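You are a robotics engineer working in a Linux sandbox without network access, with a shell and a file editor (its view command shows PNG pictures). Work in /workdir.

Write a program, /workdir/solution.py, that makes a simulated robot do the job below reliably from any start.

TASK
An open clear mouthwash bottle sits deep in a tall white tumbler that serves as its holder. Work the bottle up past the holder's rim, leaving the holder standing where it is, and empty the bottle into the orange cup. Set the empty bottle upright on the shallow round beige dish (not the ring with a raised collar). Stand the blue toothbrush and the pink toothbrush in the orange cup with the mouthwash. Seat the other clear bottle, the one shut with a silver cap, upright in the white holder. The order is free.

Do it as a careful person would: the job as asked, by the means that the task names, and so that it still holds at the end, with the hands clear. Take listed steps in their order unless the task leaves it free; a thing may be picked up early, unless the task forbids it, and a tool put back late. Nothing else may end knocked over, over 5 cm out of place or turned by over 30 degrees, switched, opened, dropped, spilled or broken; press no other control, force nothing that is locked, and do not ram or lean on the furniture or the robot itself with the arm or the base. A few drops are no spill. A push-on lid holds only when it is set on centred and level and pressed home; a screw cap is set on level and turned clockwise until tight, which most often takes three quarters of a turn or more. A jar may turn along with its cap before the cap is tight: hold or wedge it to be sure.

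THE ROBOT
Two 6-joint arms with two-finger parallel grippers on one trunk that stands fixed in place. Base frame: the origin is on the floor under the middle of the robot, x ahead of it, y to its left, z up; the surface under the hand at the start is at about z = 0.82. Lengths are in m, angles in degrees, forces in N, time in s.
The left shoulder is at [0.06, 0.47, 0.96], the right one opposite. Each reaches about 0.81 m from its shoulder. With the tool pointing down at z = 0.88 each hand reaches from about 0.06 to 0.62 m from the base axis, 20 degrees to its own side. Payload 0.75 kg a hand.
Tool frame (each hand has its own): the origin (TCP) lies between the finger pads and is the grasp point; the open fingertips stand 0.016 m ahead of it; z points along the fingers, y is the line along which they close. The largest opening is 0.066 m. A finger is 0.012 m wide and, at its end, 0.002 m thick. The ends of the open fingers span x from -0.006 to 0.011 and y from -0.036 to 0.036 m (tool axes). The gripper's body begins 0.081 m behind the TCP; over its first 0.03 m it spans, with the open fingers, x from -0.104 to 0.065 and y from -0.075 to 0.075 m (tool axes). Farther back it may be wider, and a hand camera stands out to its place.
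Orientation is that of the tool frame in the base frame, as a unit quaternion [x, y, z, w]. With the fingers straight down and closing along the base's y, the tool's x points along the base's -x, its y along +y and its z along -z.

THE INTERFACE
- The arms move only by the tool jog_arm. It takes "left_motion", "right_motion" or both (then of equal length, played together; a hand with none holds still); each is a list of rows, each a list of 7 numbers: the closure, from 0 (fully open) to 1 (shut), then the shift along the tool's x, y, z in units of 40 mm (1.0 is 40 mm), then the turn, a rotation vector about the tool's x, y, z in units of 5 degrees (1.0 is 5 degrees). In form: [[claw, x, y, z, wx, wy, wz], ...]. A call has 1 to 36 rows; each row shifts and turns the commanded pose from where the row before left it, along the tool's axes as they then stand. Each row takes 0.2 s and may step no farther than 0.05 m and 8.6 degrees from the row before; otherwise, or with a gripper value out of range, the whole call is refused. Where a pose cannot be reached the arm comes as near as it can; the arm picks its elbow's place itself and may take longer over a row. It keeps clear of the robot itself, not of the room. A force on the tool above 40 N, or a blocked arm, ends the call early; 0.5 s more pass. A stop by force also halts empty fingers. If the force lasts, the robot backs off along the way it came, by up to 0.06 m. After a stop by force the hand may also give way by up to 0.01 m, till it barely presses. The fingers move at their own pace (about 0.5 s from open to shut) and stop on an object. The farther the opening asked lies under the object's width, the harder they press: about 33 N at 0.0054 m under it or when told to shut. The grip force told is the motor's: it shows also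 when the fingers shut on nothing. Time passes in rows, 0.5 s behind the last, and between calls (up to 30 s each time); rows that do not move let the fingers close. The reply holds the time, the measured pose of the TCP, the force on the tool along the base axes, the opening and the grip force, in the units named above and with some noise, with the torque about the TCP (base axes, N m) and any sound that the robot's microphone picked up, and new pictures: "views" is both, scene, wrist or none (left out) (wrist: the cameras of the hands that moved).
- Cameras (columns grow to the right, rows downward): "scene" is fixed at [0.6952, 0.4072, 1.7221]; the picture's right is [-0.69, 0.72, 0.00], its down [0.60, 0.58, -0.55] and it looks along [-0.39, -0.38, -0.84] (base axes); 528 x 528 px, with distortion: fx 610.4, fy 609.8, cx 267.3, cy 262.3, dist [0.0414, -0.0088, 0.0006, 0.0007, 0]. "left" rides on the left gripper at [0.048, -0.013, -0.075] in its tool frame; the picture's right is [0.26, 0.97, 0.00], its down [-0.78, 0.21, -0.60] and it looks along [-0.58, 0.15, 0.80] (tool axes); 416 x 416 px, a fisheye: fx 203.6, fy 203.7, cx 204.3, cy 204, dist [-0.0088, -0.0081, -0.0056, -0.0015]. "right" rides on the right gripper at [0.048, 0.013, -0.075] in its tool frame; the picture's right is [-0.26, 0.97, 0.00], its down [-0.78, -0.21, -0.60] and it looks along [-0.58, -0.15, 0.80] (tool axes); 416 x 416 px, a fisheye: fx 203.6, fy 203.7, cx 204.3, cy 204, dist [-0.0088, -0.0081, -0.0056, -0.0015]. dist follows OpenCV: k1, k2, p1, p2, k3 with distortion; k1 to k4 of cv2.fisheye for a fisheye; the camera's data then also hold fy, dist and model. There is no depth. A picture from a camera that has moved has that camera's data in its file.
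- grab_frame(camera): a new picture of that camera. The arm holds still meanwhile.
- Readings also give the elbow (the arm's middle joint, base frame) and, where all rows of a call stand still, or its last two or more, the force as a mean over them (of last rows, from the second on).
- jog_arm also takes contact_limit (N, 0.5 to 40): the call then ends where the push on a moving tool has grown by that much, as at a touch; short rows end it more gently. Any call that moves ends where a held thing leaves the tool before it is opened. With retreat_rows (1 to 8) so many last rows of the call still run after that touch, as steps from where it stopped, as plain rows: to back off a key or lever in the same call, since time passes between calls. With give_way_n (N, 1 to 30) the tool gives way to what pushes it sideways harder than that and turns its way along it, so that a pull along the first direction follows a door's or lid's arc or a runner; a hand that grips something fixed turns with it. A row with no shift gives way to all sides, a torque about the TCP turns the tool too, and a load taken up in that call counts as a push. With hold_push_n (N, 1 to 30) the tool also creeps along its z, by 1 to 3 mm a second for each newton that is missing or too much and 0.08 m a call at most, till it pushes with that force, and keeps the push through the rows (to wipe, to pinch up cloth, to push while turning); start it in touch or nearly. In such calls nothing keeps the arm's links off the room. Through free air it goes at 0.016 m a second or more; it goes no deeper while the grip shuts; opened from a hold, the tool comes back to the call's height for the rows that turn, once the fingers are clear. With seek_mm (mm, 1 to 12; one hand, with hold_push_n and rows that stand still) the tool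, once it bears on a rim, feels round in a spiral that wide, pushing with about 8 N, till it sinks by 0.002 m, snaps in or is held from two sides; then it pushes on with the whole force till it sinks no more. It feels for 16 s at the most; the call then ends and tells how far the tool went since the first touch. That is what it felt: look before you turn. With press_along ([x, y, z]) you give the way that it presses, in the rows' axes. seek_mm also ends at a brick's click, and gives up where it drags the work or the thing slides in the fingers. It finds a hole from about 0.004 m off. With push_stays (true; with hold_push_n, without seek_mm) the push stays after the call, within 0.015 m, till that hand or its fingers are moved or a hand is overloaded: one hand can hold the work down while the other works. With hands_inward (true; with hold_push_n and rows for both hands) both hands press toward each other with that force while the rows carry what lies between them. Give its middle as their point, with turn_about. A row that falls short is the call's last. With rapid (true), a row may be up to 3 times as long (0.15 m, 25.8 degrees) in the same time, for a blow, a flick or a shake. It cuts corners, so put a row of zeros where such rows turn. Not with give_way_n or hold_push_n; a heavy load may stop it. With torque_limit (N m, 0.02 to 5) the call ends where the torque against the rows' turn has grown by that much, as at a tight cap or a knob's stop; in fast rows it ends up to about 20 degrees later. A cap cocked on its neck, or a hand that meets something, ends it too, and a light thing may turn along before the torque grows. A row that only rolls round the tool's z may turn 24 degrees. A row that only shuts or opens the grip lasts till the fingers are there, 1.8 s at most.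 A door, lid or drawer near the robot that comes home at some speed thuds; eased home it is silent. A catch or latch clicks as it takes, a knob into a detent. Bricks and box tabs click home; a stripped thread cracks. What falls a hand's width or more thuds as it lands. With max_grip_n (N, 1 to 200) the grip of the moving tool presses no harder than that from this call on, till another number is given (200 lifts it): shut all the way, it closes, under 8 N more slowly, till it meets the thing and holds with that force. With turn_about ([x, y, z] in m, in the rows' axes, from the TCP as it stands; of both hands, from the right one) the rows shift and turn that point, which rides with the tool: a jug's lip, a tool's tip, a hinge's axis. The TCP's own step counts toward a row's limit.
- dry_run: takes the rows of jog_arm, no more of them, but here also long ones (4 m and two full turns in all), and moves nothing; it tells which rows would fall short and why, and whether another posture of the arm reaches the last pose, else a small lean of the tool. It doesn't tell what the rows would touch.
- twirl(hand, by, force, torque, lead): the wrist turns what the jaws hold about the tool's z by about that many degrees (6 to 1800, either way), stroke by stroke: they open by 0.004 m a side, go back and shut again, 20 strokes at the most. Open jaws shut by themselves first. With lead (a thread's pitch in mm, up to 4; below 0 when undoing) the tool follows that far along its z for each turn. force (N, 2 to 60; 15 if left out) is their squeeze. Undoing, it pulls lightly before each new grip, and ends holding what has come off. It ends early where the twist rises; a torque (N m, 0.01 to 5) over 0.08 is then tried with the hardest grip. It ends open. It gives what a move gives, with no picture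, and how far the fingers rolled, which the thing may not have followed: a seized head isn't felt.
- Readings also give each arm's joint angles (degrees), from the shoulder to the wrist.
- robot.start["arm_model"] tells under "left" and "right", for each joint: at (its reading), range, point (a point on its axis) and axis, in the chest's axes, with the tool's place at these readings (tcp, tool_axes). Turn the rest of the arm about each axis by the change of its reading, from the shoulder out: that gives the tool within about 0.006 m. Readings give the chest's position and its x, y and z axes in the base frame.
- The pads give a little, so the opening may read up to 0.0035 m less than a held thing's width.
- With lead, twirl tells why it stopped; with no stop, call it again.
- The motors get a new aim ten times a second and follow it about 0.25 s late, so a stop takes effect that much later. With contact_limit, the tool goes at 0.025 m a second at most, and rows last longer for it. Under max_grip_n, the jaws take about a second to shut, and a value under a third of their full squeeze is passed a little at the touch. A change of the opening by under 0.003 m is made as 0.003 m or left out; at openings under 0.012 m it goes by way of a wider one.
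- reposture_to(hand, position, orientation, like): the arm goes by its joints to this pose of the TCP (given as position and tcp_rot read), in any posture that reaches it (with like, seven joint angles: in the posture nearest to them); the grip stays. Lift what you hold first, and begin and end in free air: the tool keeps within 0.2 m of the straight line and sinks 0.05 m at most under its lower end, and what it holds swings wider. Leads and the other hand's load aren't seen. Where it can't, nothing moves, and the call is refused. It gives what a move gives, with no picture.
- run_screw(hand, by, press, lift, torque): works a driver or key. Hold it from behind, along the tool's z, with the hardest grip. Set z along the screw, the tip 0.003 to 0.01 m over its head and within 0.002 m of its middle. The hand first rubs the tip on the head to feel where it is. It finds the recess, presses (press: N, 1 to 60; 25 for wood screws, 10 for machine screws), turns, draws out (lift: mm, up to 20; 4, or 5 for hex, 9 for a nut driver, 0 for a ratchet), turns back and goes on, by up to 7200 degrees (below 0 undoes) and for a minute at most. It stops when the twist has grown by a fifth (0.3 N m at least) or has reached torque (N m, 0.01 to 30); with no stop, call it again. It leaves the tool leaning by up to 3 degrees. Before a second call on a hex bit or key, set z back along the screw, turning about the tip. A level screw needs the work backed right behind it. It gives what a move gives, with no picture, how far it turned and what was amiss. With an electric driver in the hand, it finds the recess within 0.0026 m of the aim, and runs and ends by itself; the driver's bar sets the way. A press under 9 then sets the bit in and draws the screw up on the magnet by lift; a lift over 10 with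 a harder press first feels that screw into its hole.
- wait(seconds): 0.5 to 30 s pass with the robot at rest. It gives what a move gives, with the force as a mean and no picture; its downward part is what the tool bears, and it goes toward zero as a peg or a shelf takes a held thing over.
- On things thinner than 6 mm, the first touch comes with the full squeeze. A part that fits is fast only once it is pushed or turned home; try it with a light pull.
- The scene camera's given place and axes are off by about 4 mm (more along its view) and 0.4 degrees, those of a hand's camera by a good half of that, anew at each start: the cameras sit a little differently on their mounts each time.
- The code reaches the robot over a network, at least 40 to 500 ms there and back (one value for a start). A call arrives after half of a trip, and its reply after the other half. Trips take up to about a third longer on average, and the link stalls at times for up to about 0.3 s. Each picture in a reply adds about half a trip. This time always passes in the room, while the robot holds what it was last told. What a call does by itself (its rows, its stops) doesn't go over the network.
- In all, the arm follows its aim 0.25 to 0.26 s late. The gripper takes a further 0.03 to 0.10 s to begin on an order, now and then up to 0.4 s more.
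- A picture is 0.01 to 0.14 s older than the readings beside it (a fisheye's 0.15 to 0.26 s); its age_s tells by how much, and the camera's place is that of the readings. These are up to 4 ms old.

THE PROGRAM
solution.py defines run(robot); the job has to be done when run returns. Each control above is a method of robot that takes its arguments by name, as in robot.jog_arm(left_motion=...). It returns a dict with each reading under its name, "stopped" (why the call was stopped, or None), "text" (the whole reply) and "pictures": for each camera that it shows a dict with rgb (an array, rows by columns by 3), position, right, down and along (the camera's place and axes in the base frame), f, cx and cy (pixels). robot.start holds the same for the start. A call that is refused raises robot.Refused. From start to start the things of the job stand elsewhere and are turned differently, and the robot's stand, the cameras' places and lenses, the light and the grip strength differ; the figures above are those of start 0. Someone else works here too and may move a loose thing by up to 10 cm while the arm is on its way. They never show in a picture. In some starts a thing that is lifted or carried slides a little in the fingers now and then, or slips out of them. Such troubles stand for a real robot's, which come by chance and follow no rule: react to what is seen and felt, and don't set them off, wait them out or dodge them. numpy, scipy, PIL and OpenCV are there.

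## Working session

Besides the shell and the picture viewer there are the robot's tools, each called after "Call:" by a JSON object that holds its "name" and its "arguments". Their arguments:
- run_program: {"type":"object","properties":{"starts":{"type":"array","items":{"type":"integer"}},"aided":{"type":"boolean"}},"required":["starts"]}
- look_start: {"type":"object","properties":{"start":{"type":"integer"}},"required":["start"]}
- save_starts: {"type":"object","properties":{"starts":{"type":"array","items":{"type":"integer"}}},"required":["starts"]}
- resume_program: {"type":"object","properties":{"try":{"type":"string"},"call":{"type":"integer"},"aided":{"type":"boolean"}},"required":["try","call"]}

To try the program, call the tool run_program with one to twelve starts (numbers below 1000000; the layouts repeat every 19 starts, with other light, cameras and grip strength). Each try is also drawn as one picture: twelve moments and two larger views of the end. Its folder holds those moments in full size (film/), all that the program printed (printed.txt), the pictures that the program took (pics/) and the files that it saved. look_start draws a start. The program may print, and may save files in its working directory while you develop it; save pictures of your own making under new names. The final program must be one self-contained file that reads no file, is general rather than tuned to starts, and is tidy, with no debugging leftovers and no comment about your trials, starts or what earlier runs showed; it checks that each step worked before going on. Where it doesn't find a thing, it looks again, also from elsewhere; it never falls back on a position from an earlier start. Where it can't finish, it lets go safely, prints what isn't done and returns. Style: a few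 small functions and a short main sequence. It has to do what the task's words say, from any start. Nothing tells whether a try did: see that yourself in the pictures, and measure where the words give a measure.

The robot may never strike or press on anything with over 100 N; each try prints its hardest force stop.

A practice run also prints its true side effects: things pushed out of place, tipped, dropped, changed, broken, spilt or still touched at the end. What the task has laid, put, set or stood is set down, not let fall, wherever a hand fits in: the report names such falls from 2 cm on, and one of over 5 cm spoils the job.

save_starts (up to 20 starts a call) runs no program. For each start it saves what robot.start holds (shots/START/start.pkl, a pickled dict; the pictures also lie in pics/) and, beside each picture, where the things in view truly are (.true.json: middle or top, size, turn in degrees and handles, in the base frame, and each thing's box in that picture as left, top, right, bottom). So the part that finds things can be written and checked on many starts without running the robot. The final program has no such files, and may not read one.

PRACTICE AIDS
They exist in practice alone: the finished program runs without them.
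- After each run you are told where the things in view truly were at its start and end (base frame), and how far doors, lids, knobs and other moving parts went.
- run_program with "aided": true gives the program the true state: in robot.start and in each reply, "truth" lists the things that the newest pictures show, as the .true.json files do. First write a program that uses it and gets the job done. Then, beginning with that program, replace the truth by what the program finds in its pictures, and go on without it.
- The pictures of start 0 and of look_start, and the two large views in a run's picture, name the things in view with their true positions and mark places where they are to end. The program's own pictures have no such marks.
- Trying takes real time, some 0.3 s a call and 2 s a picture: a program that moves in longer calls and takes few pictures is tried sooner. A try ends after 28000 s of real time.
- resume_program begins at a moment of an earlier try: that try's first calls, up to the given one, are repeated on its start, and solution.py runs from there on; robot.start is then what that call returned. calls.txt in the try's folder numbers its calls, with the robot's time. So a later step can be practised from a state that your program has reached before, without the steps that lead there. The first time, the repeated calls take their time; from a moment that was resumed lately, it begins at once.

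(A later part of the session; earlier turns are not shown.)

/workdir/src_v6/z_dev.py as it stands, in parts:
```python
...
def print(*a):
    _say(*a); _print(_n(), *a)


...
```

Call:
{"name": "run_program", "arguments": {"starts": [600,601,602,603,604,605,606,607,608,609,610,611], "aided": false}}

```text
start 600: the program ran to its end; ended at 500 s after 232 calls; force stops 0; side effects: none; picture: runs/034_start600/film.png
truly, at the start (base frame, m): mouthwash bottle middle [0.32, -0.12, 0.894], turned 90.0 degrees; bleed cup middle [0.342, 0.021, 0.865], turned 34.0 degrees; soil pipe dust cap middle [0.306, -0.26, 0.828], turned -4.0 degrees; toothbrush middle [0.264, 0.206, 0.825], turned 162.0 degrees; bleed cup top [0.342, 0.021, 0.824], turned 34.0 degrees; toothbrush middle [0.364, 0.206, 0.825], turned 161.0 degrees; face toner bottle middle [0.348, -0.374, 0.881], turned 152.0 degrees; tumbler top [0.32, -0.12, 0.825], turned 90.0 degrees; lid middle [0.348, -0.374, 0.938], turned 152.0 degrees; toothbrush tumbler middle [0.32, -0.12, 0.869], turned 90.0 degrees; screwdriver switch middle [0.523, -0.211, 0.862], slid to 0.0 (shut 0.0, open 0.014); sponge middle [0.37, 0.65, 0.836]; sealant pot middle [0.52, 0.43, 0.84], turned 90.0 degrees; damp timber batten middle [0.505, 0.56, 0.832], turned 90.0 degrees; cordless screwdriver middle [0.521, -0.28, 0.837], turned 90.0 degrees; lid middle [0.42, -0.39, 0.828], turned 90.0 degrees
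truly, at the end (base frame, m): mouthwash bottle middle [0.305, -0.261, 0.893], turned 178.0 degrees; bleed cup middle [0.341, 0.018, 0.865], turned 34.0 degrees; soil pipe dust cap middle [0.308, -0.259, 0.828], turned -4.0 degrees; toothbrush middle [0.325, 0.003, 0.889], turned -87.0 degrees; toothbrush middle [0.339, -0.003, 0.889], turned -78.0 degrees; face toner bottle middle [0.321, -0.117, 0.886], turned -174.0 degrees; tumbler top [0.321, -0.118, 0.825], turned 90.0 degrees; lid middle [0.42, -0.39, 0.828], turned 90.0 degrees; detail scrubbing brush middle [0.501, -0.53, 0.827], turned 95.0 degrees; new tap cartridge middle [0.58, -0.51, 0.848], turned 90.0 degrees; battery pack middle [0.53, 0.3, 0.851], turned 90.0 degrees; hose clip band middle [0.618, -0.42, 0.847], slid to 0.0 (shut -0.037, open 0.037); cistern fill nozzle middle [0.56, -0.62, 0.841], turned 90.0 degrees; battery pack middle [0.62, 0.35, 0.851], turned 90.0 degrees; clipped hose coupling middle [0.645, -0.42, 0.841], turned -90.0 degrees; cordless screwdriver middle [0.521, -0.28, 0.837], turned 90.0 degrees
truly, parts that move: screwdriver switch slides from 0 (shut) to 14 (open) mm: 0 at the start, 0 to 0 on the way, 0 at the end; silicone dispenser plunger slides from 0 (shut) to 16 (open) mm: -0 at the start, -0 to -0 on the way, -0 at the end; hose clip band slides from -37 (shut) to 37 (open) mm: 0 at the start, 0 to 0 on the way, 0 at the end; moisture meter switch slides from 0 (shut) to 14 (open) mm: 0 at the start, 0 to 0 on the way, 0 at the end
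Trouble: the pink toothbrush is not where it should be.

start 601: the program ran to its end; ended at 362 s after 184 calls; force stops 0; side effects: none; picture: runs/034_start601/film.png
truly, at the start (base frame, m): mouthwash bottle middle [0.32, -0.02, 0.894], turned 90.0 degrees; bleed cup middle [0.288, 0.083, 0.865], turned -16.0 degrees; soil pipe dust cap middle [0.38, -0.165, 0.828], turned -87.0 degrees; toothbrush middle [0.264, 0.306, 0.825], turned 162.0 degrees; bleed cup top [0.288, 0.083, 0.824], turned -16.0 degrees; toothbrush middle [0.364, 0.306, 0.825], turned 161.0 degrees; face toner bottle middle [0.27, -0.123, 0.881], turned 10.0 degrees; tumbler top [0.32, -0.02, 0.825], turned 90.0 degrees; lid middle [0.27, -0.123, 0.938], turned 10.0 degrees; toothbrush tumbler middle [0.32, -0.02, 0.869], turned 90.0 degrees; screwdriver switch middle [0.523, -0.111, 0.862], slid to 0.0 (shut 0.0, open 0.014); toilet floor flange middle [0.535, 0.25, 0.84], turned 90.0 degrees; cordless screwdriver middle [0.521, -0.18, 0.837], turned 90.0 degrees; lid middle [0.42, -0.29, 0.828], turned 90.0 degrees; flush valve flapper middle [0.515, 0.077, 0.835], turned 120.0 degrees; battery pack middle [0.53, 0.4, 0.851], turned 90.0 degrees
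truly, at the end (base frame, m): mouthwash bottle middle [0.384, -0.167, 0.893], turned 168.0 degrees; bleed cup middle [0.287, 0.078, 0.865], turned -12.0 degrees; soil pipe dust cap middle [0.38, -0.165, 0.828], turned -87.0 degrees; toothbrush middle [0.279, 0.057, 0.888], turned -44.0 degrees; toothbrush middle [0.268, 0.068, 0.889], turned -110.0 degrees; face toner bottle middle [0.319, -0.019, 0.886], turned 11.0 degrees; battery pack middle [0.53, 0.4, 0.851], turned 90.0 degrees; detail scrubbing brush middle [0.501, -0.43, 0.827], turned 95.0 degrees; cistern fill nozzle middle [0.56, -0.52, 0.841], turned 90.0 degrees; new tap cartridge middle [0.58, -0.41, 0.848], turned 90.0 degrees; battery pack middle [0.62, 0.45, 0.851], turned 90.0 degrees; lid middle [0.42, -0.29, 0.828], turned 90.0 degrees; shower rose middle [0.56, -0.605, 0.84], turned 90.0 degrees; battery pack middle [0.62, 0.35, 0.851], turned 90.0 degrees; hose clip band middle [0.618, -0.32, 0.847], slid to 0.0 (shut -0.037, open 0.037); toilet floor flange middle [0.535, 0.25, 0.84], turned 90.0 degrees
truly, parts that move: screwdriver switch slides from 0 (shut) to 14 (open) mm: 0 at the start, 0 to 0 on the way, 0 at the end; hose clip band slides from -37 (shut) to 37 (open) mm: 0 at the start, 0 to 0 on the way, 0 at the end; moisture meter switch slides from 0 (shut) to 14 (open) mm: 0 at the start, 0 to 0 on the way, 0 at the end

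start 602: the program ran to its end; ended at 414 s after 225 calls; force stops 0; side effects: none; picture: runs/034_start602/film.png
truly, at the start (base frame, m): mouthwash bottle middle [0.37, -0.07, 0.894], turned 90.0 degrees; bleed cup middle [0.437, 0.083, 0.865], turned -6.0 degrees; soil pipe dust cap middle [0.352, -0.181, 0.828], turned -85.0 degrees; toothbrush middle [0.314, 0.256, 0.825], turned 162.0 degrees; bleed cup top [0.437, 0.083, 0.824], turned -6.0 degrees; toothbrush middle [0.414, 0.256, 0.825], turned 161.0 degrees; face toner bottle middle [0.27, -0.296, 0.881], turned 84.0 degrees; tumbler top [0.37, -0.07, 0.825], turned 90.0 degrees; lid middle [0.27, -0.296, 0.938], turned 84.0 degrees; toothbrush tumbler middle [0.37, -0.07, 0.869], turned 90.0 degrees; screwdriver switch middle [0.573, -0.161, 0.862], slid to 0.0 (shut 0.0, open 0.014); lid middle [0.47, -0.34, 0.828], turned 90.0 degrees
truly, at the end (base frame, m): mouthwash bottle middle [0.357, -0.181, 0.893], turned -179.0 degrees; bleed cup middle [0.436, 0.081, 0.865], turned -8.0 degrees; soil pipe dust cap middle [0.353, -0.18, 0.828], turned -85.0 degrees; toothbrush middle [0.423, 0.063, 0.889], turned -80.0 degrees; bleed cup top [0.436, 0.081, 0.824], turned -8.0 degrees; toothbrush middle [0.437, 0.061, 0.889], turned -78.0 degrees; face toner bottle middle [0.37, -0.069, 0.886], turned 97.0 degrees; tumbler top [0.37, -0.07, 0.825], turned 90.0 degrees; sealant pot middle [0.57, 0.48, 0.84], turned 90.0 degrees; detail scrubbing brush middle [0.551, -0.48, 0.827], turned 95.0 degrees; lid middle [0.47, -0.34, 0.828], turned 90.0 degrees; battery pack middle [0.58, 0.35, 0.851], turned 90.0 degrees; damp timber batten middle [0.555, 0.61, 0.832], turned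 90.0 degrees; new tap cartridge middle [0.63, -0.46, 0.848], turned 90.0 degrees; moisture meter switch middle [0.643, 0.541, 0.854], slid to 0.0 (shut 0.0, open 0.014); cistern fill nozzle middle [0.61, -0.57, 0.841], turned 90.0 degrees
truly, parts that move: screwdriver switch slides from 0 (shut) to 14 (open) mm: 0 at the start, 0 to 0 on the way, 0 at the end; moisture meter switch slides from 0 (shut) to 14 (open) mm: 0 at the start, 0 to 0 on the way, 0 at the end; hose clip band slides from -37 (shut) to 37 (open) mm: 0 at the start, 0 to 0 on the way, 0 at the end; silicone dispenser plunger slides from 0 (shut) to 16 (open) mm: -0 at the start, -0 to -0 on the way, -0 at the end
Trouble: the blue toothbrush is not where it should be.

start 603: the program ran to its end; ended at 341 s after 183 calls; force stops 0; side effects: none; picture: runs/034_start603/film.png
truly, at the start (base frame, m): mouthwash bottle middle [0.32, -0.07, 0.894], turned 90.0 degrees; bleed cup middle [0.377, 0.062, 0.865], turned -4.0 degrees; soil pipe dust cap middle [0.427, -0.096, 0.828], turned -85.0 degrees; toothbrush middle [0.264, 0.256, 0.825], turned 162.0 degrees; bleed cup top [0.377, 0.062, 0.824], turned -4.0 degrees; toothbrush middle [0.364, 0.256, 0.825], turned 161.0 degrees; face toner bottle middle [0.325, -0.198, 0.881], turned 141.0 degrees; tumbler top [0.32, -0.07, 0.825], turned 90.0 degrees; lid middle [0.325, -0.198, 0.938], turned 141.0 degrees; toothbrush tumbler middle [0.32, -0.07, 0.869], turned 90.0 degrees; screwdriver switch middle [0.523, -0.161, 0.862], slid to 0.0 (shut 0.0, open 0.014); cordless screwdriver middle [0.521, -0.23, 0.837], turned 90.0 degrees; flush valve flapper middle [0.515, 0.027, 0.835], turned 120.0 degrees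; lid middle [0.42, -0.34, 0.828], turned 90.0 degrees; toilet floor flange middle [0.535, 0.2, 0.84], turned 90.0 degrees
truly, at the end (base frame, m): mouthwash bottle middle [0.428, -0.096, 0.893], turned 70.0 degrees; bleed cup middle [0.377, 0.057, 0.865], turned -4.0 degrees; soil pipe dust cap middle [0.427, -0.096, 0.828], turned -85.0 degrees; toothbrush middle [0.358, 0.043, 0.889], turned -81.0 degrees; toothbrush middle [0.37, 0.037, 0.888], turned -66.0 degrees; face toner bottle middle [0.321, -0.068, 0.886], turned 152.0 degrees; tumbler top [0.32, -0.07, 0.825], turned 90.0 degrees; detail scrubbing brush middle [0.501, -0.48, 0.827], turned 95.0 degrees; battery pack middle [0.53, 0.35, 0.851], turned 90.0 degrees; lid middle [0.42, -0.34, 0.828], turned 90.0 degrees; new tap cartridge middle [0.58, -0.46, 0.848], turned 90.0 degrees; cistern fill nozzle middle [0.56, -0.57, 0.841], turned 90.0 degrees; battery pack middle [0.62, 0.4, 0.851], turned 90.0 degrees; hose clip band middle [0.618, -0.37, 0.847], slid to 0.0 (shut -0.037, open 0.037); battery pack middle [0.62, 0.3, 0.851], turned 90.0 degrees; shower rose middle [0.56, -0.655, 0.84], turned 90.0 degrees
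truly, parts that move: screwdriver switch slides from 0 (shut) to 14 (open) mm: 0 at the start, 0 to 0 on the way, 0 at the end; hose clip band slides from -37 (shut) to 37 (open) mm: 0 at the start, 0 to 0 on the way, 0 at the end; moisture meter switch slides from 0 (shut) to 14 (open) mm: 0 at the start, 0 to 0 on the way, 0 at the end; silicone dispenser plunger slides from 0 (shut) to 16 (open) mm: -0 at the start, -0 to -0 on the way, -0 at the end

start 604: the program ran to its end; ended at 329 s after 184 calls; force stops 0; side effects: none; picture: runs/034_start604/film.png
truly, at the start (base frame, m): mouthwash bottle middle [0.32, -0.07, 0.894], turned 90.0 degrees; bleed cup middle [0.317, 0.023, 0.865], turned -92.0 degrees; soil pipe dust cap middle [0.421, -0.232, 0.828], turned -64.0 degrees; toothbrush middle [0.264, 0.256, 0.825], turned 162.0 degrees; bleed cup top [0.317, 0.023, 0.824], turned -92.0 degrees; toothbrush middle [0.364, 0.256, 0.825], turned 161.0 degrees; face toner bottle middle [0.302, -0.361, 0.881], turned -129.0 degrees; tumbler top [0.32, -0.07, 0.825], turned 90.0 degrees; lid middle [0.302, -0.361, 0.938], turned -129.0 degrees; toothbrush tumbler middle [0.32, -0.07, 0.869], turned 90.0 degrees; screwdriver switch middle [0.523, -0.161, 0.862], slid to 0.0 (shut 0.0, open 0.014); lid middle [0.42, -0.34, 0.828], turned 90.0 degrees; cordless screwdriver middle [0.521, -0.23, 0.837], turned 90.0 degrees; flush valve flapper middle [0.515, 0.027, 0.835], turned 120.0 degrees; toilet floor flange middle [0.535, 0.2, 0.84], turned 90.0 degrees; multilayer press joint middle [0.6, -0.1, 0.833], turned -90.0 degrees
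truly, at the end (base frame, m): mouthwash bottle middle [0.424, -0.231, 0.893], turned 146.0 degrees; bleed cup middle [0.317, 0.02, 0.865], turned -91.0 degrees; soil pipe dust cap middle [0.422, -0.231, 0.828], turned -64.0 degrees; toothbrush middle [0.303, 0.004, 0.889], turned -89.0 degrees; toothbrush middle [0.316, -0.001, 0.889], turned -62.0 degrees; face toner bottle middle [0.32, -0.069, 0.886], turned -95.0 degrees; detail scrubbing brush middle [0.501, -0.48, 0.827], turned 95.0 degrees; battery pack middle [0.53, 0.35, 0.851], turned 90.0 degrees; lid middle [0.42, -0.34, 0.828], turned 90.0 degrees; new tap cartridge middle [0.58, -0.46, 0.848], turned 90.0 degrees; cistern fill nozzle middle [0.56, -0.57, 0.841], turned 90.0 degrees; battery pack middle [0.62, 0.4, 0.851], turned 90.0 degrees; hose clip band middle [0.618, -0.37, 0.847], slid to 0.0 (shut -0.037, open 0.037); clipped hose coupling middle [0.645, -0.37, 0.841], turned -90.0 degrees; shower rose middle [0.56, -0.655, 0.84], turned 90.0 degrees; battery pack middle [0.62, 0.3, 0.851], turned 90.0 degrees
truly, parts that move: screwdriver switch slides from 0 (shut) to 14 (open) mm: 0 at the start, 0 to 0 on the way, 0 at the end; hose clip band slides from -37 (shut) to 37 (open) mm: 0 at the start, 0 to 0 on the way, 0 at the end; moisture meter switch slides from 0 (shut) to 14 (open) mm: 0 at the start, 0 to 0 on the way, 0 at the end; silicone dispenser plunger slides from 0 (shut) to 16 (open) mm: -0 at the start, -0 to -0 on the way, -0 at the end

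start 605: the program ran to its end; ended at 353 s after 184 calls; force stops 0; side effects: none; picture: runs/034_start605/film.png
truly, at the start (base frame, m): mouthwash bottle middle [0.32, -0.02, 0.894], turned 90.0 degrees; bleed cup middle [0.386, 0.154, 0.865], turned -39.0 degrees; soil pipe dust cap middle [0.436, -0.146, 0.828], turned -177.0 degrees; toothbrush middle [0.264, 0.306, 0.825], turned 162.0 degrees; bleed cup top [0.386, 0.154, 0.824], turned -39.0 degrees; toothbrush middle [0.364, 0.306, 0.825], turned 161.0 degrees; face toner bottle middle [0.256, -0.202, 0.881], turned -43.0 degrees; tumbler top [0.32, -0.02, 0.825], turned 90.0 degrees; lid middle [0.256, -0.202, 0.938], turned -43.0 degrees; toothbrush tumbler middle [0.32, -0.02, 0.869], turned 90.0 degrees; detail scrubbing brush middle [0.501, -0.43, 0.827], turned 95.0 degrees; lid middle [0.42, -0.29, 0.828], turned 90.0 degrees; flush valve flapper middle [0.515, 0.077, 0.835], turned 120.0 degrees; toilet floor flange middle [0.535, 0.25, 0.84], turned 90.0 degrees; cistern fill nozzle middle [0.56, -0.52, 0.841], turned 90.0 degrees; new tap cartridge middle [0.58, -0.41, 0.848], turned 90.0 degrees
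truly, at the end (base frame, m): mouthwash bottle middle [0.437, -0.147, 0.893], turned 109.0 degrees; bleed cup middle [0.386, 0.153, 0.865], turned -39.0 degrees; soil pipe dust cap middle [0.437, -0.146, 0.828], turned -177.0 degrees; toothbrush middle [0.376, 0.135, 0.888], turned -11.0 degrees; bleed cup top [0.386, 0.153, 0.824], turned -39.0 degrees; toothbrush middle [0.384, 0.131, 0.891], turned -79.0 degrees; face toner bottle middle [0.318, -0.021, 0.886], turned -36.0 degrees; tumbler top [0.319, -0.02, 0.825], turned 90.0 degrees; battery pack middle [0.53, 0.4, 0.851], turned 90.0 degrees; sealant pot middle [0.52, 0.53, 0.84], turned 90.0 degrees; detail scrubbing brush middle [0.501, -0.43, 0.827], turned 95.0 degrees; cistern fill nozzle middle [0.56, -0.52, 0.841], turned 90.0 degrees; new tap cartridge middle [0.58, -0.41, 0.848], turned 90.0 degrees; battery pack middle [0.62, 0.45, 0.851], turned 90.0 degrees; moisture meter switch middle [0.593, 0.591, 0.854], slid to 0.0 (shut 0.0, open 0.014); lid middle [0.42, -0.29, 0.828], turned 90.0 degrees
truly, parts that move: moisture meter switch slides from 0 (shut) to 14 (open) mm: 0 at the start, 0 to 0 on the way, 0 at the end; screwdriver switch slides from 0 (shut) to 14 (open) mm: 0 at the start, 0 to 0 on the way, 0 at the end; hose clip band slides from -37 (shut) to 37 (open) mm: 0 at the start, 0 to 0 on the way, 0 at the end

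start 606: the program ran to its end; ended at 452 s after 235 calls; force stops 0; side effects: none; picture: runs/034_start606/film.png
truly, at the start (base frame, m): mouthwash bottle middle [0.32, -0.12, 0.894], turned 90.0 degrees; bleed cup middle [0.324, 0.061, 0.865], turned 72.0 degrees; soil pipe dust cap middle [0.392, -0.252, 0.828], turned -172.0 degrees; toothbrush middle [0.264, 0.206, 0.825], turned 162.0 degrees; bleed cup top [0.324, 0.061, 0.824], turned 72.0 degrees; toothbrush middle [0.364, 0.206, 0.825], turned 161.0 degrees; face toner bottle middle [0.242, -0.346, 0.881], turned 93.0 degrees; tumbler top [0.32, -0.12, 0.825], turned 90.0 degrees; lid middle [0.242, -0.346, 0.938], turned 93.0 degrees; toothbrush tumbler middle [0.32, -0.12, 0.869], turned 90.0 degrees; screwdriver switch middle [0.523, -0.211, 0.862], slid to 0.0 (shut 0.0, open 0.014); cordless screwdriver middle [0.521, -0.28, 0.837], turned 90.0 degrees; lid middle [0.42, -0.39, 0.828], turned 90.0 degrees; toilet floor flange middle [0.535, 0.15, 0.84], turned 90.0 degrees; flush valve flapper middle [0.515, -0.023, 0.835], turned 120.0 degrees; battery pack middle [0.53, 0.3, 0.851], turned 90.0 degrees
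truly, at the end (base frame, m): mouthwash bottle middle [0.392, -0.254, 0.893], turned 77.0 degrees; bleed cup middle [0.326, 0.057, 0.865], turned 76.0 degrees; soil pipe dust cap middle [0.393, -0.252, 0.828], turned -172.0 degrees; toothbrush middle [0.309, 0.044, 0.889], turned -91.0 degrees; bleed cup top [0.326, 0.057, 0.824], turned 76.0 degrees; toothbrush middle [0.321, 0.036, 0.89], turned -95.0 degrees; face toner bottle middle [0.319, -0.119, 0.886], turned 111.0 degrees; tumbler top [0.32, -0.12, 0.825], turned 90.0 degrees; lid middle [0.42, -0.39, 0.828], turned 90.0 degrees; sealant pot middle [0.52, 0.43, 0.84], turned 90.0 degrees; detail scrubbing brush middle [0.501, -0.53, 0.827], turned 95.0 degrees; new tap cartridge middle [0.58, -0.51, 0.848], turned 90.0 degrees; battery pack middle [0.53, 0.3, 0.851], turned 90.0 degrees; hose clip band middle [0.618, -0.42, 0.847], slid to 0.0 (shut -0.037, open 0.037); moisture meter middle [0.6, 0.529, 0.834], turned -100.0 degrees; cistern fill nozzle middle [0.56, -0.62, 0.841], turned 90.0 degrees
truly, parts that move: screwdriver switch slides from 0 (shut) to 14 (open) mm: 0 at the start, 0 to 0 on the way, 0 at the end; hose clip band slides from -37 (shut) to 37 (open) mm: 0 at the start, 0 to 0 on the way, 0 at the end; moisture meter switch slides from 0 (shut) to 14 (open) mm: 0 at the start, 0 to 0 on the way, 0 at the end; silicone dispenser plunger slides from 0 (shut) to 16 (open) mm: -0 at the start, -0 to -0 on the way, -0 at the end
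Trouble: the pink toothbrush is not where it should be.

start 607: the program ran to its end; ended at 391 s after 225 calls; force stops 0; side effects: none; picture: runs/034_start607/film.png
truly, at the start (base frame, m): mouthwash bottle middle [0.32, -0.12, 0.894], turned 90.0 degrees; bleed cup middle [0.333, 0.004, 0.865], turned -66.0 degrees; soil pipe dust cap middle [0.384, -0.264, 0.828], turned -174.0 degrees; toothbrush middle [0.264, 0.207, 0.825], turned 162.0 degrees; bleed cup top [0.333, 0.004, 0.824], turned -66.0 degrees; toothbrush middle [0.364, 0.207, 0.825], turned 161.0 degrees; face toner bottle middle [0.287, -0.316, 0.881], turned -106.0 degrees; tumbler top [0.32, -0.12, 0.825], turned 90.0 degrees; lid middle [0.287, -0.316, 0.938], turned -106.0 degrees; toothbrush tumbler middle [0.32, -0.12, 0.869], turned 90.0 degrees; sponge middle [0.37, 0.65, 0.836]; screwdriver switch middle [0.523, -0.21, 0.862], slid to 0.0 (shut 0.0, open 0.014); sealant pot middle [0.52, 0.43, 0.84], turned 90.0 degrees; damp timber batten middle [0.505, 0.56, 0.832], turned 90.0 degrees; lid middle [0.42, -0.39, 0.828], turned 90.0 degrees; cordless screwdriver middle [0.521, -0.28, 0.837], turned 90.0 degrees
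truly, at the end (base frame, m): mouthwash bottle middle [0.388, -0.265, 0.893], turned 159.0 degrees; bleed cup middle [0.334, 0.003, 0.865], turned -66.0 degrees; soil pipe dust cap middle [0.386, -0.263, 0.828], turned -174.0 degrees; toothbrush middle [0.319, -0.013, 0.889], turned -86.0 degrees; toothbrush middle [0.332, -0.018, 0.889], turned -64.0 degrees; face toner bottle middle [0.323, -0.12, 0.886], turned -78.0 degrees; tumbler top [0.321, -0.12, 0.825], turned 90.0 degrees; sealant pot middle [0.52, 0.43, 0.84], turned 90.0 degrees; lid middle [0.42, -0.39, 0.828], turned 90.0 degrees; damp timber batten middle [0.505, 0.56, 0.832], turned 90.0 degrees; detail scrubbing brush middle [0.501, -0.53, 0.827], turned 95.0 degrees; moisture meter switch middle [0.593, 0.491, 0.854], slid to 0.0 (shut 0.0, open 0.014); silicone dispenser plunger middle [0.7, 0.66, 1.088], slid to -0.0 (shut 0.0, open 0.016); new tap cartridge middle [0.58, -0.51, 0.848], turned 90.0 degrees; battery pack middle [0.53, 0.3, 0.851], turned 90.0 degrees; moisture meter middle [0.6, 0.529, 0.834], turned -100.0 degrees
truly, parts that move: screwdriver switch slides from 0 (shut) to 14 (open) mm: 0 at the start, 0 to 0 on the way, 0 at the end; moisture meter switch slides from 0 (shut) to 14 (open) mm: 0 at the start, 0 to 0 on the way, 0 at the end; silicone dispenser plunger slides from 0 (shut) to 16 (open) mm: -0 at the start, -0 to -0 on the way, -0 at the end; hose clip band slides from -37 (shut) to 37 (open) mm: 0 at the start, 0 to 0 on the way, 0 at the end
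Trouble: the right arm was stopped: stopped in row 5 (right hand): the held thing left the tool; the commanded pose is now the measured one.

start 608: the program ran to its end; ended at 354 s after 185 calls; force stops 0; side effects: none; picture: runs/034_start608/film.png
truly, at the start (base frame, m): mouthwash bottle middle [0.37, -0.07, 0.894], turned 90.0 degrees; bleed cup middle [0.374, 0.047, 0.865], turned 179.0 degrees; soil pipe dust cap middle [0.458, -0.213, 0.828], turned 97.0 degrees; toothbrush middle [0.314, 0.257, 0.825], turned 162.0 degrees; bleed cup top [0.374, 0.047, 0.824], turned 179.0 degrees; toothbrush middle [0.414, 0.257, 0.825], turned 161.0 degrees; face toner bottle middle [0.281, -0.327, 0.881], turned 124.0 degrees; lid middle [0.281, -0.327, 0.938], turned 124.0 degrees; toothbrush tumbler middle [0.37, -0.07, 0.869], turned 90.0 degrees; screwdriver switch middle [0.573, -0.16, 0.862], slid to 0.0 (shut 0.0, open 0.014); lid middle [0.47, -0.34, 0.828], turned 90.0 degrees; flush valve flapper middle [0.565, 0.027, 0.835], turned 120.0 degrees
truly, at the end (base frame, m): mouthwash bottle middle [0.459, -0.214, 0.893], turned 127.0 degrees; bleed cup middle [0.375, 0.042, 0.865], turned -177.0 degrees; soil pipe dust cap middle [0.459, -0.212, 0.828], turned 97.0 degrees; toothbrush middle [0.36, 0.026, 0.89], turned -87.0 degrees; bleed cup top [0.375, 0.042, 0.824], turned -177.0 degrees; toothbrush middle [0.373, 0.021, 0.889], turned -55.0 degrees; face toner bottle middle [0.37, -0.066, 0.886], turned 144.0 degrees; tumbler top [0.37, -0.067, 0.825], turned 90.0 degrees; detail scrubbing brush middle [0.551, -0.48, 0.827], turned 95.0 degrees; lid middle [0.47, -0.34, 0.828], turned 90.0 degrees; battery pack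 middle [0.58, 0.35, 0.851], turned 90.0 degrees; new tap cartridge middle [0.63, -0.46, 0.848], turned 90.0 degrees; cistern fill nozzle middle [0.61, -0.57, 0.841], turned 90.0 degrees; battery pack middle [0.67, 0.4, 0.851], turned 90.0 degrees; hose clip band middle [0.669, -0.37, 0.847], slid to 0.0 (shut -0.037, open 0.037); shower rose middle [0.61, -0.655, 0.84], turned 90.0 degrees
truly, parts that move: screwdriver switch slides from 0 (shut) to 14 (open) mm: 0 at the start, 0 to 0 on the way, 0 at the end; hose clip band slides from -37 (shut) to 37 (open) mm: 0 at the start, 0 to 0 on the way, 0 at the end; moisture meter switch slides from 0 (shut) to 14 (open) mm: 0 at the start, 0 to 0 on the way, 0 at the end; silicone dispenser plunger slides from 0 (shut) to 16 (open) mm: -0 at the start, -0 to -0 on the way, -0 at the end

start 609: the program ran to its end; ended at 335 s after 183 calls; force stops 0; side effects: none; picture: runs/034_start609/film.png
truly, at the start (base frame, m): mouthwash bottle middle [0.32, -0.02, 0.894], turned 90.0 degrees; bleed cup middle [0.33, 0.096, 0.865], turned 154.0 degrees; soil pipe dust cap middle [0.42, -0.076, 0.828], turned -1.0 degrees; toothbrush middle [0.264, 0.306, 0.825], turned 162.0 degrees; bleed cup top [0.33, 0.096, 0.824], turned 154.0 degrees; toothbrush middle [0.364, 0.306, 0.825], turned 161.0 degrees; face toner bottle middle [0.268, -0.247, 0.881], turned -126.0 degrees; tumbler top [0.32, -0.02, 0.825], turned 90.0 degrees; lid middle [0.268, -0.247, 0.938], turned -126.0 degrees; toothbrush tumbler middle [0.32, -0.02, 0.869], turned 90.0 degrees; detail scrubbing brush middle [0.501, -0.43, 0.827], turned 95.0 degrees; lid middle [0.42, -0.29, 0.828], turned 90.0 degrees; toilet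 floor flange middle [0.535, 0.25, 0.84], turned 90.0 degrees; cistern fill nozzle middle [0.56, -0.52, 0.841], turned 90.0 degrees; flush valve flapper middle [0.515, 0.077, 0.835], turned 120.0 degrees; new tap cartridge middle [0.58, -0.41, 0.848], turned 90.0 degrees
truly, at the end (base frame, m): mouthwash bottle middle [0.425, -0.074, 0.893], turned 117.0 degrees; bleed cup middle [0.333, 0.091, 0.865], turned 158.0 degrees; soil pipe dust cap middle [0.421, -0.076, 0.828], turned -1.0 degrees; toothbrush middle [0.315, 0.079, 0.888], turned -59.0 degrees; toothbrush middle [0.325, 0.068, 0.892], turned -73.0 degrees; face toner bottle middle [0.319, -0.017, 0.886], turned -114.0 degrees; tumbler top [0.319, -0.018, 0.825], turned 90.0 degrees; battery pack middle [0.53, 0.4, 0.851], turned 90.0 degrees; sealant pot middle [0.52, 0.53, 0.84], turned 90.0 degrees; detail scrubbing brush middle [0.501, -0.43, 0.827], turned 95.0 degrees; cistern fill nozzle middle [0.56, -0.52, 0.841], turned 90.0 degrees; new tap cartridge middle [0.58, -0.41, 0.848], turned 90.0 degrees; battery pack middle [0.62, 0.45, 0.851], turned 90.0 degrees; moisture meter switch middle [0.593, 0.591, 0.854], slid to 0.0 (shut 0.0, open 0.014); lid middle [0.42, -0.29, 0.828], turned 90.0 degrees; shower rose middle [0.56, -0.605, 0.84], turned 90.0 degrees
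truly, parts that move: moisture meter switch slides from 0 (shut) to 14 (open) mm: 0 at the start, 0 to 0 on the way, 0 at the end; hose clip band slides from -37 (shut) to 37 (open) mm: 0 at the start, 0 to 0 on the way, 0 at the end; silicone dispenser plunger slides from 0 (shut) to 16 (open) mm: -0 at the start, -0 to -0 on the way, -0 at the end; screwdriver switch slides from 0 (shut) to 14 (open) mm: 0 at the start, 0 to 0 on the way, 0 at the end

start 610: the program ran to its end; ended at 342 s after 192 calls; force stops 0; side effects: none; picture: runs/034_start610/film.png
truly, at the start (base frame, m): mouthwash bottle middle [0.32, -0.07, 0.894], turned 90.0 degrees; bleed cup middle [0.326, 0.057, 0.865], turned -100.0 degrees; soil pipe dust cap middle [0.322, -0.246, 0.828], turned -12.0 degrees; toothbrush middle [0.264, 0.256, 0.825], turned 162.0 degrees; bleed cup top [0.326, 0.057, 0.824], turned -100.0 degrees; toothbrush middle [0.364, 0.256, 0.825], turned 161.0 degrees; face toner bottle middle [0.319, -0.355, 0.881], turned 68.0 degrees; tumbler top [0.32, -0.07, 0.825], turned 90.0 degrees; toothbrush tumbler middle [0.32, -0.07, 0.869], turned 90.0 degrees; lid middle [0.319, -0.355, 0.938], turned 68.0 degrees; screwdriver switch middle [0.523, -0.161, 0.862], slid to 0.0 (shut 0.0, open 0.014); flush valve flapper middle [0.515, 0.027, 0.835], turned 120.0 degrees; lid middle [0.42, -0.34, 0.828], turned 90.0 degrees; cordless screwdriver middle [0.521, -0.23, 0.837], turned 90.0 degrees; toilet floor flange middle [0.535, 0.2, 0.84], turned 90.0 degrees
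truly, at the end (base frame, m): mouthwash bottle middle [0.317, -0.25, 0.893], turned 173.0 degrees; bleed cup middle [0.327, 0.054, 0.865], turned -98.0 degrees; soil pipe dust cap middle [0.323, -0.245, 0.828], turned -13.0 degrees; toothbrush middle [0.312, 0.038, 0.888], turned -62.0 degrees; toothbrush middle [0.325, 0.033, 0.89], turned -106.0 degrees; face toner bottle middle [0.321, -0.067, 0.886], turned 101.0 degrees; tumbler top [0.32, -0.068, 0.825], turned 90.0 degrees; detail scrubbing brush middle [0.501, -0.48, 0.827], turned 95.0 degrees; battery pack middle [0.53, 0.35, 0.851], turned 90.0 degrees; new tap cartridge middle [0.58, -0.46, 0.848], turned 90.0 degrees; lid middle [0.42, -0.34, 0.828], turned 90.0 degrees; cistern fill nozzle middle [0.56, -0.57, 0.841], turned 90.0 degrees; battery pack middle [0.62, 0.4, 0.851], turned 90.0 degrees; hose clip band middle [0.618, -0.37, 0.847], slid to 0.0 (shut -0.037, open 0.037); shower rose middle [0.56, -0.655, 0.84], turned 90.0 degrees; battery pack middle [0.62, 0.3, 0.851], turned 90.0 degrees
truly, parts that move: screwdriver switch slides from 0 (shut) to 14 (open) mm: 0 at the start, 0 to 0 on the way, 0 at the end; silicone dispenser plunger slides from 0 (shut) to 16 (open) mm: -0 at the start, -0 to -0 on the way, -0 at the end; hose clip band slides from -37 (shut) to 37 (open) mm: 0 at the start, 0 to 0 on the way, 0 at the end; moisture meter switch slides from 0 (shut) to 14 (open) mm: 0 at the start, 0 to 0 on the way, 0 at the end

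start 611: the program ran to its end; ended at 348 s after 186 calls; force stops 0; side effects: none; picture: runs/034_start611/film.png
truly, at the start (base frame, m): mouthwash bottle middle [0.32, -0.12, 0.894], turned 90.0 degrees; bleed cup middle [0.295, 0.04, 0.865], turned 152.0 degrees; soil pipe dust cap middle [0.404, -0.237, 0.828], turned -114.0 degrees; toothbrush middle [0.264, 0.206, 0.825], turned 162.0 degrees; bleed cup top [0.295, 0.04, 0.824], turned 152.0 degrees; toothbrush middle [0.364, 0.206, 0.825], turned 161.0 degrees; face toner bottle middle [0.288, -0.377, 0.881], turned 4.0 degrees; tumbler top [0.32, -0.12, 0.825], turned 90.0 degrees; lid middle [0.288, -0.377, 0.938], turned 4.0 degrees; toothbrush tumbler middle [0.32, -0.12, 0.869], turned 90.0 degrees; screwdriver switch middle [0.523, -0.211, 0.862], slid to 0.0 (shut 0.0, open 0.014); lid middle [0.42, -0.39, 0.828], turned 90.0 degrees; cordless screwdriver middle [0.521, -0.28, 0.837], turned 90.0 degrees; toilet floor flange middle [0.535, 0.15, 0.84], turned 90.0 degrees; flush valve flapper middle [0.515, -0.023, 0.835], turned 120.0 degrees
truly, at the end (base frame, m): mouthwash bottle middle [0.407, -0.239, 0.893], turned 83.0 degrees; bleed cup middle [0.296, 0.036, 0.865], turned 155.0 degrees; soil pipe dust cap middle [0.405, -0.236, 0.828], turned -114.0 degrees; toothbrush middle [0.274, 0.029, 0.89], turned -104.0 degrees; bleed cup top [0.296, 0.036, 0.824], turned 155.0 degrees; toothbrush middle [0.285, 0.018, 0.889], turned -96.0 degrees; face toner bottle middle [0.32, -0.118, 0.886], turned 36.0 degrees; tumbler top [0.32, -0.119, 0.825], turned 90.0 degrees; sealant pot middle [0.52, 0.43, 0.84], turned 90.0 degrees; lid middle [0.42, -0.39, 0.828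], turned 90.0 degrees; damp timber batten middle [0.505, 0.56, 0.832], turned 90.0 degrees; detail scrubbing brush middle [0.501, -0.53, 0.827], turned 95.0 degrees; moisture meter switch middle [0.593, 0.491, 0.854], slid to 0.0 (shut 0.0, open 0.014); silicone dispenser plunger middle [0.7, 0.66, 1.088], slid to -0.0 (shut 0.0, open 0.016); new tap cartridge middle [0.58, -0.51, 0.848], turned 90.0 degrees; sponge middle [0.37, 0.65, 0.836]
truly, parts that move: screwdriver switch slides from 0 (shut) to 14 (open) mm: 0 at the start, 0 to 0 on the way, 0 at the end; moisture meter switch slides from 0 (shut) to 14 (open) mm: 0 at the start, 0 to 0 on the way, 0 at the end; silicone dispenser plunger slides from 0 (shut) to 16 (open) mm: -0 at the start, -0 to -0 on the way, -0 at the end; hose clip band slides from -37 (shut) to 37 (open) mm: 0 at the start, 0 to 0 on the way, 0 at the end
```

```bash
cd /workdir && for d in runs/034_start6*; do echo "== $d"; cat $d/printed.txt; done; python pourcheck.py '034_*' v/pour034.png; python -c "
from PIL import Image
print(Image.open('v/pour034.png').size)"; cat pourcheck.py
```

```text
== runs/034_start600
Trouble: the pink toothbrush is not where it should be.
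== runs/034_start601
== runs/034_start602
Trouble: the blue toothbrush is not where it should be.
== runs/034_start603
== runs/034_start604
== runs/034_start605
== runs/034_start606
Trouble: the pink toothbrush is not where it should be.
== runs/034_start607
Trouble: the right arm was stopped: stopped in row 5 (right hand): the held thing left the tool; the commanded pose is now the measured one.
== runs/034_start608
== runs/034_start609
== runs/034_start610
== runs/034_start611
(1260, 560)
"""pourcheck.py runglob out: held bottle before the pour, after it, and the cup from above after it"""
import sys,glob,os,json,numpy as np
from PIL import Image, ImageDraw
ds=sorted(glob.glob('/workdir/runs/'+sys.argv[1])); S=140; cols=3
M=Image.new('RGB',(3*S*cols,S*((len(ds)+cols-1)//cols)))
for n,d in enumerate(ds):
    ps=sorted(glob.glob(d+'/pics/*.png')); J={p:json.load(open(p[:-3]+'json')) for p in ps}
    side=[k for k,p in enumerate(ps) if p.endswith('left.png') and J[p]['along'][1]<-.85 and abs(J[p]['along'][2]+.36)<.12 and 1.05<J[p]['position'][2]<1.17
          and all(q.endswith('right.png') for q in ps[k+1:k+5]) and ps[k-1].endswith('right.png')]
    if not side: print(d,'no pour'); continue
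    first,last=side[0],side[-1]
    l=[p for p in ps[last+5:] if p.endswith('left.png')][0]
    for j,(p,box) in enumerate(((ps[first-1],(70,20,370,320)),(ps[last+4],(70,20,370,320)),(l,(130,60,250,180)))):
        im=Image.open(p).convert('RGB').crop(box).resize((S,S),Image.BICUBIC); ImageDraw.Draw(im).text((2,2),d.split('start')[-1],fill=(0,255,0))
        M.paste(im,((n%cols*3+j)*S,n//cols*S))
M.save(sys.argv[2])
```

View /workdir/runs/034_start607/film.png

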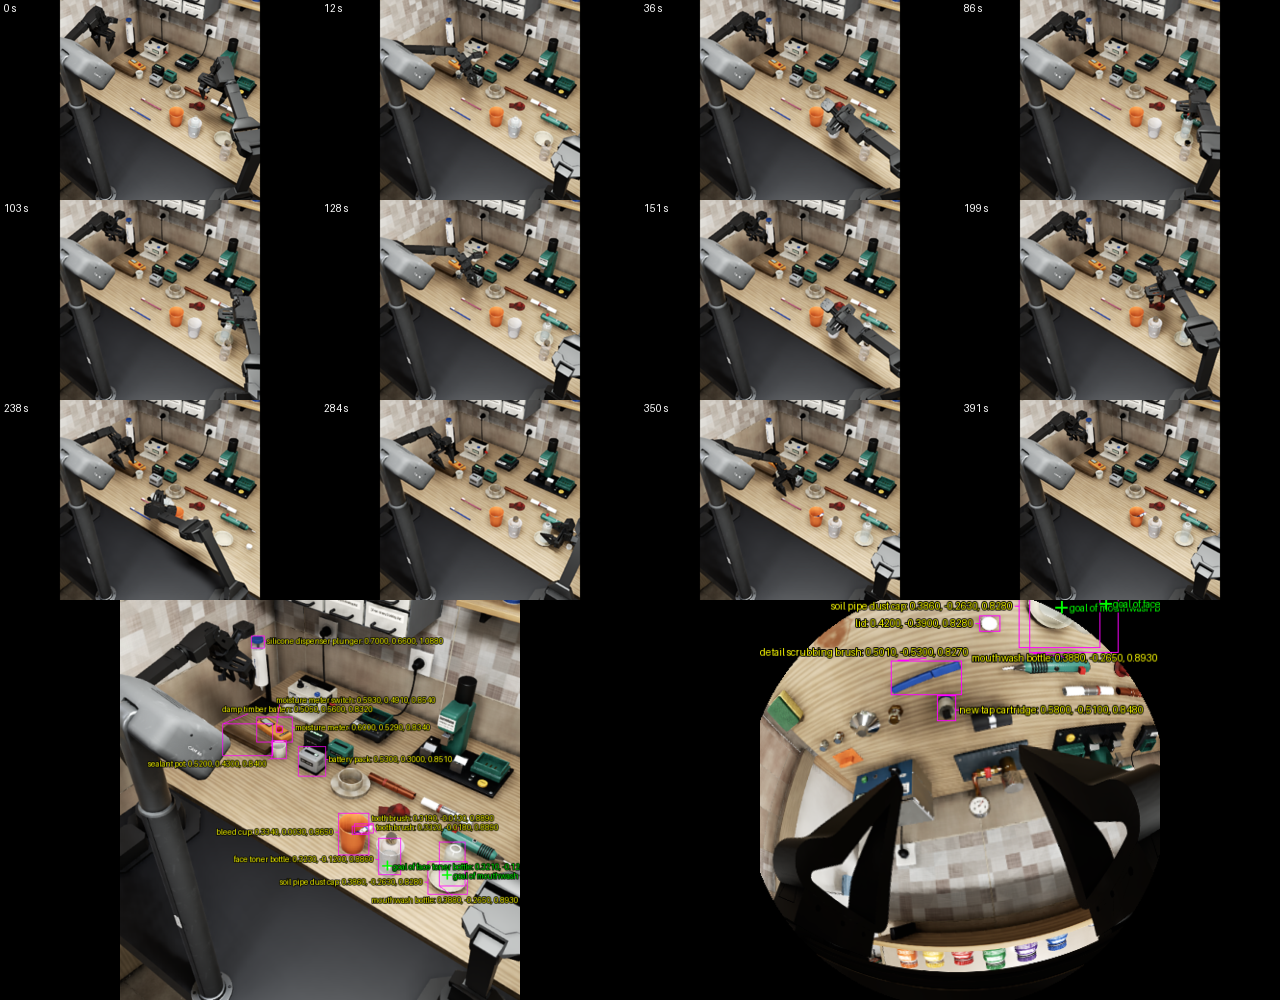

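View /workdir/v/pour034.png

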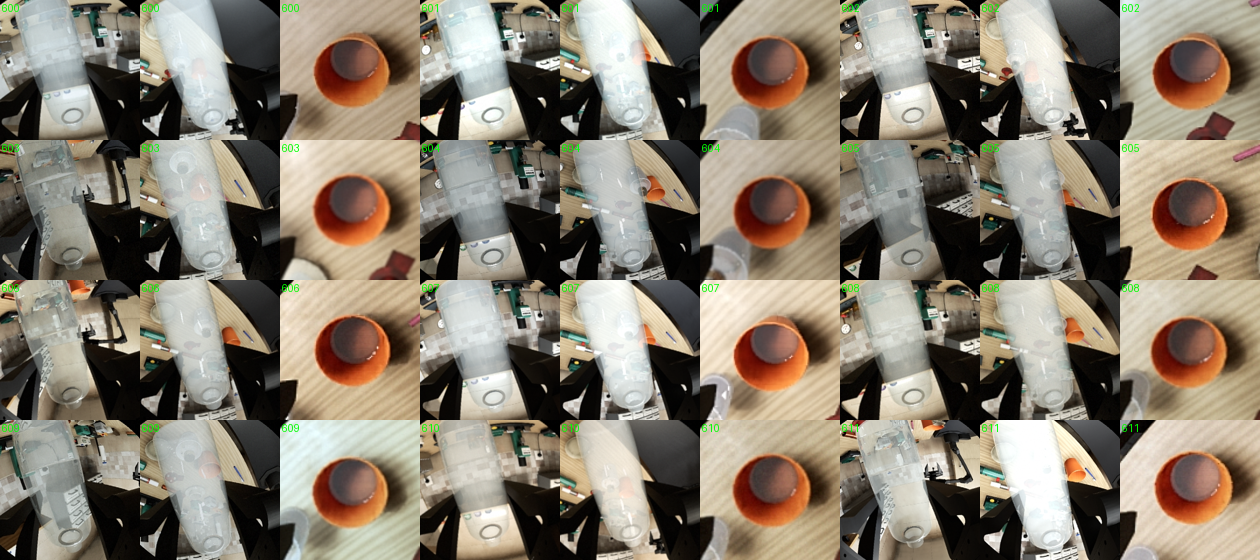

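```bash
cd /workdir && ls runs/034_start607; grep -n -i "left the tool\|thud" runs/034_start6*/calls.txt | cut -c1-300; sed -n 60,125p runs/034_start607/calls.txt | cut -c1-170; cat tl.py | head -30
```

```text
calls.txt
film
film.png
pics
printed.txt
solution.py
60 109.4 s jog_arm
61 111.4 s jog_arm
62 112.4 s jog_arm
63 113.4 s jog_arm
64 115.0 s jog_arm
65 116.6 s jog_arm
66 118.2 s jog_arm
67 119.1 s reposture_to
68 120.6 s reposture_to
69 120.7 s grab_frame
70 122.4 s reposture_to
71 123.2 s jog_arm
72 124.8 s reposture_to
73 125.6 s jog_arm
74 127.5 s reposture_to
75 128.3 s jog_arm
76 130.2 s reposture_to
77 131.0 s jog_arm
78 133.3 s reposture_to
79 135.0 s reposture_to
80 135.8 s jog_arm
81 137.2 s reposture_to
82 138.1 s jog_arm
83 140.0 s reposture_to
84 140.8 s jog_arm
85 142.6 s reposture_to
86 143.4 s jog_arm
87 145.6 s reposture_to
88 146.4 s jog_arm
89 148.2 s reposture_to
90 149.0 s jog_arm
91 151.0 s reposture_to
92 151.8 s jog_arm
93 154.0 s reposture_to
94 168.3 s reposture_to
95 169.1 s jog_arm
96 169.9 s jog_arm
97 171.9 s jog_arm
98 172.7 s jog_arm
99 174.4 s jog_arm
100 175.8 s jog_arm
101 177.4 s jog_arm
102 182.1 s jog_arm
103 182.9 s jog_arm
104 183.7 s jog_arm
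105 184.7 s jog_arm
106 186.9 s jog_arm
107 188.0 s jog_arm
108 189.0 s jog_arm
109 190.2 s jog_arm
110 191.0 s jog_arm
111 191.8 s jog_arm
112 192.6 s jog_arm
113 193.4 s jog_arm
114 194.3 s jog_arm
115 195.1 s jog_arm
116 196.3 s jog_arm
117 198.9 s jog_arm
118 199.7 s jog_arm
119 200.7 s reposture_to
120 202.0 s reposture_to
121 202.8 s jog_arm
122 204.9 s reposture_to
123 208.8 s reposture_to
124 211.4 s jog_arm
125 212.4 s jog_arm
"""truth log: tl.py run name-substring [from to]"""
import sys,pickle,glob,numpy as np
s,L=pickle.load(open(glob.glob(f'/workdir/runs/{sys.argv[1]}*/log.pkl')[0],'rb')); last={}
a,b=(int(sys.argv[3]),int(sys.argv[4])) if len(sys.argv)>3 else (0,9999)
for i,(n,k,r) in enumerate(L,1):
    if not isinstance(r,dict) or not a<=i<=b: continue
    for t in r.get('truth',[]):
        if any(w in t['name'] for w in sys.argv[2].split(',')) and 'centre' in t and 'size' in t:
            d={k:v for k,v in t.items() if k not in('name','size','box','boxes','yaw','foot_top_z','pixels')}; key=t['name']+str(t.get('colour',''))
            if str(d) not in last.setdefault(key,[])[-2:]: print(i,t['name'],*d.values()); last[key].append(str(d))
```

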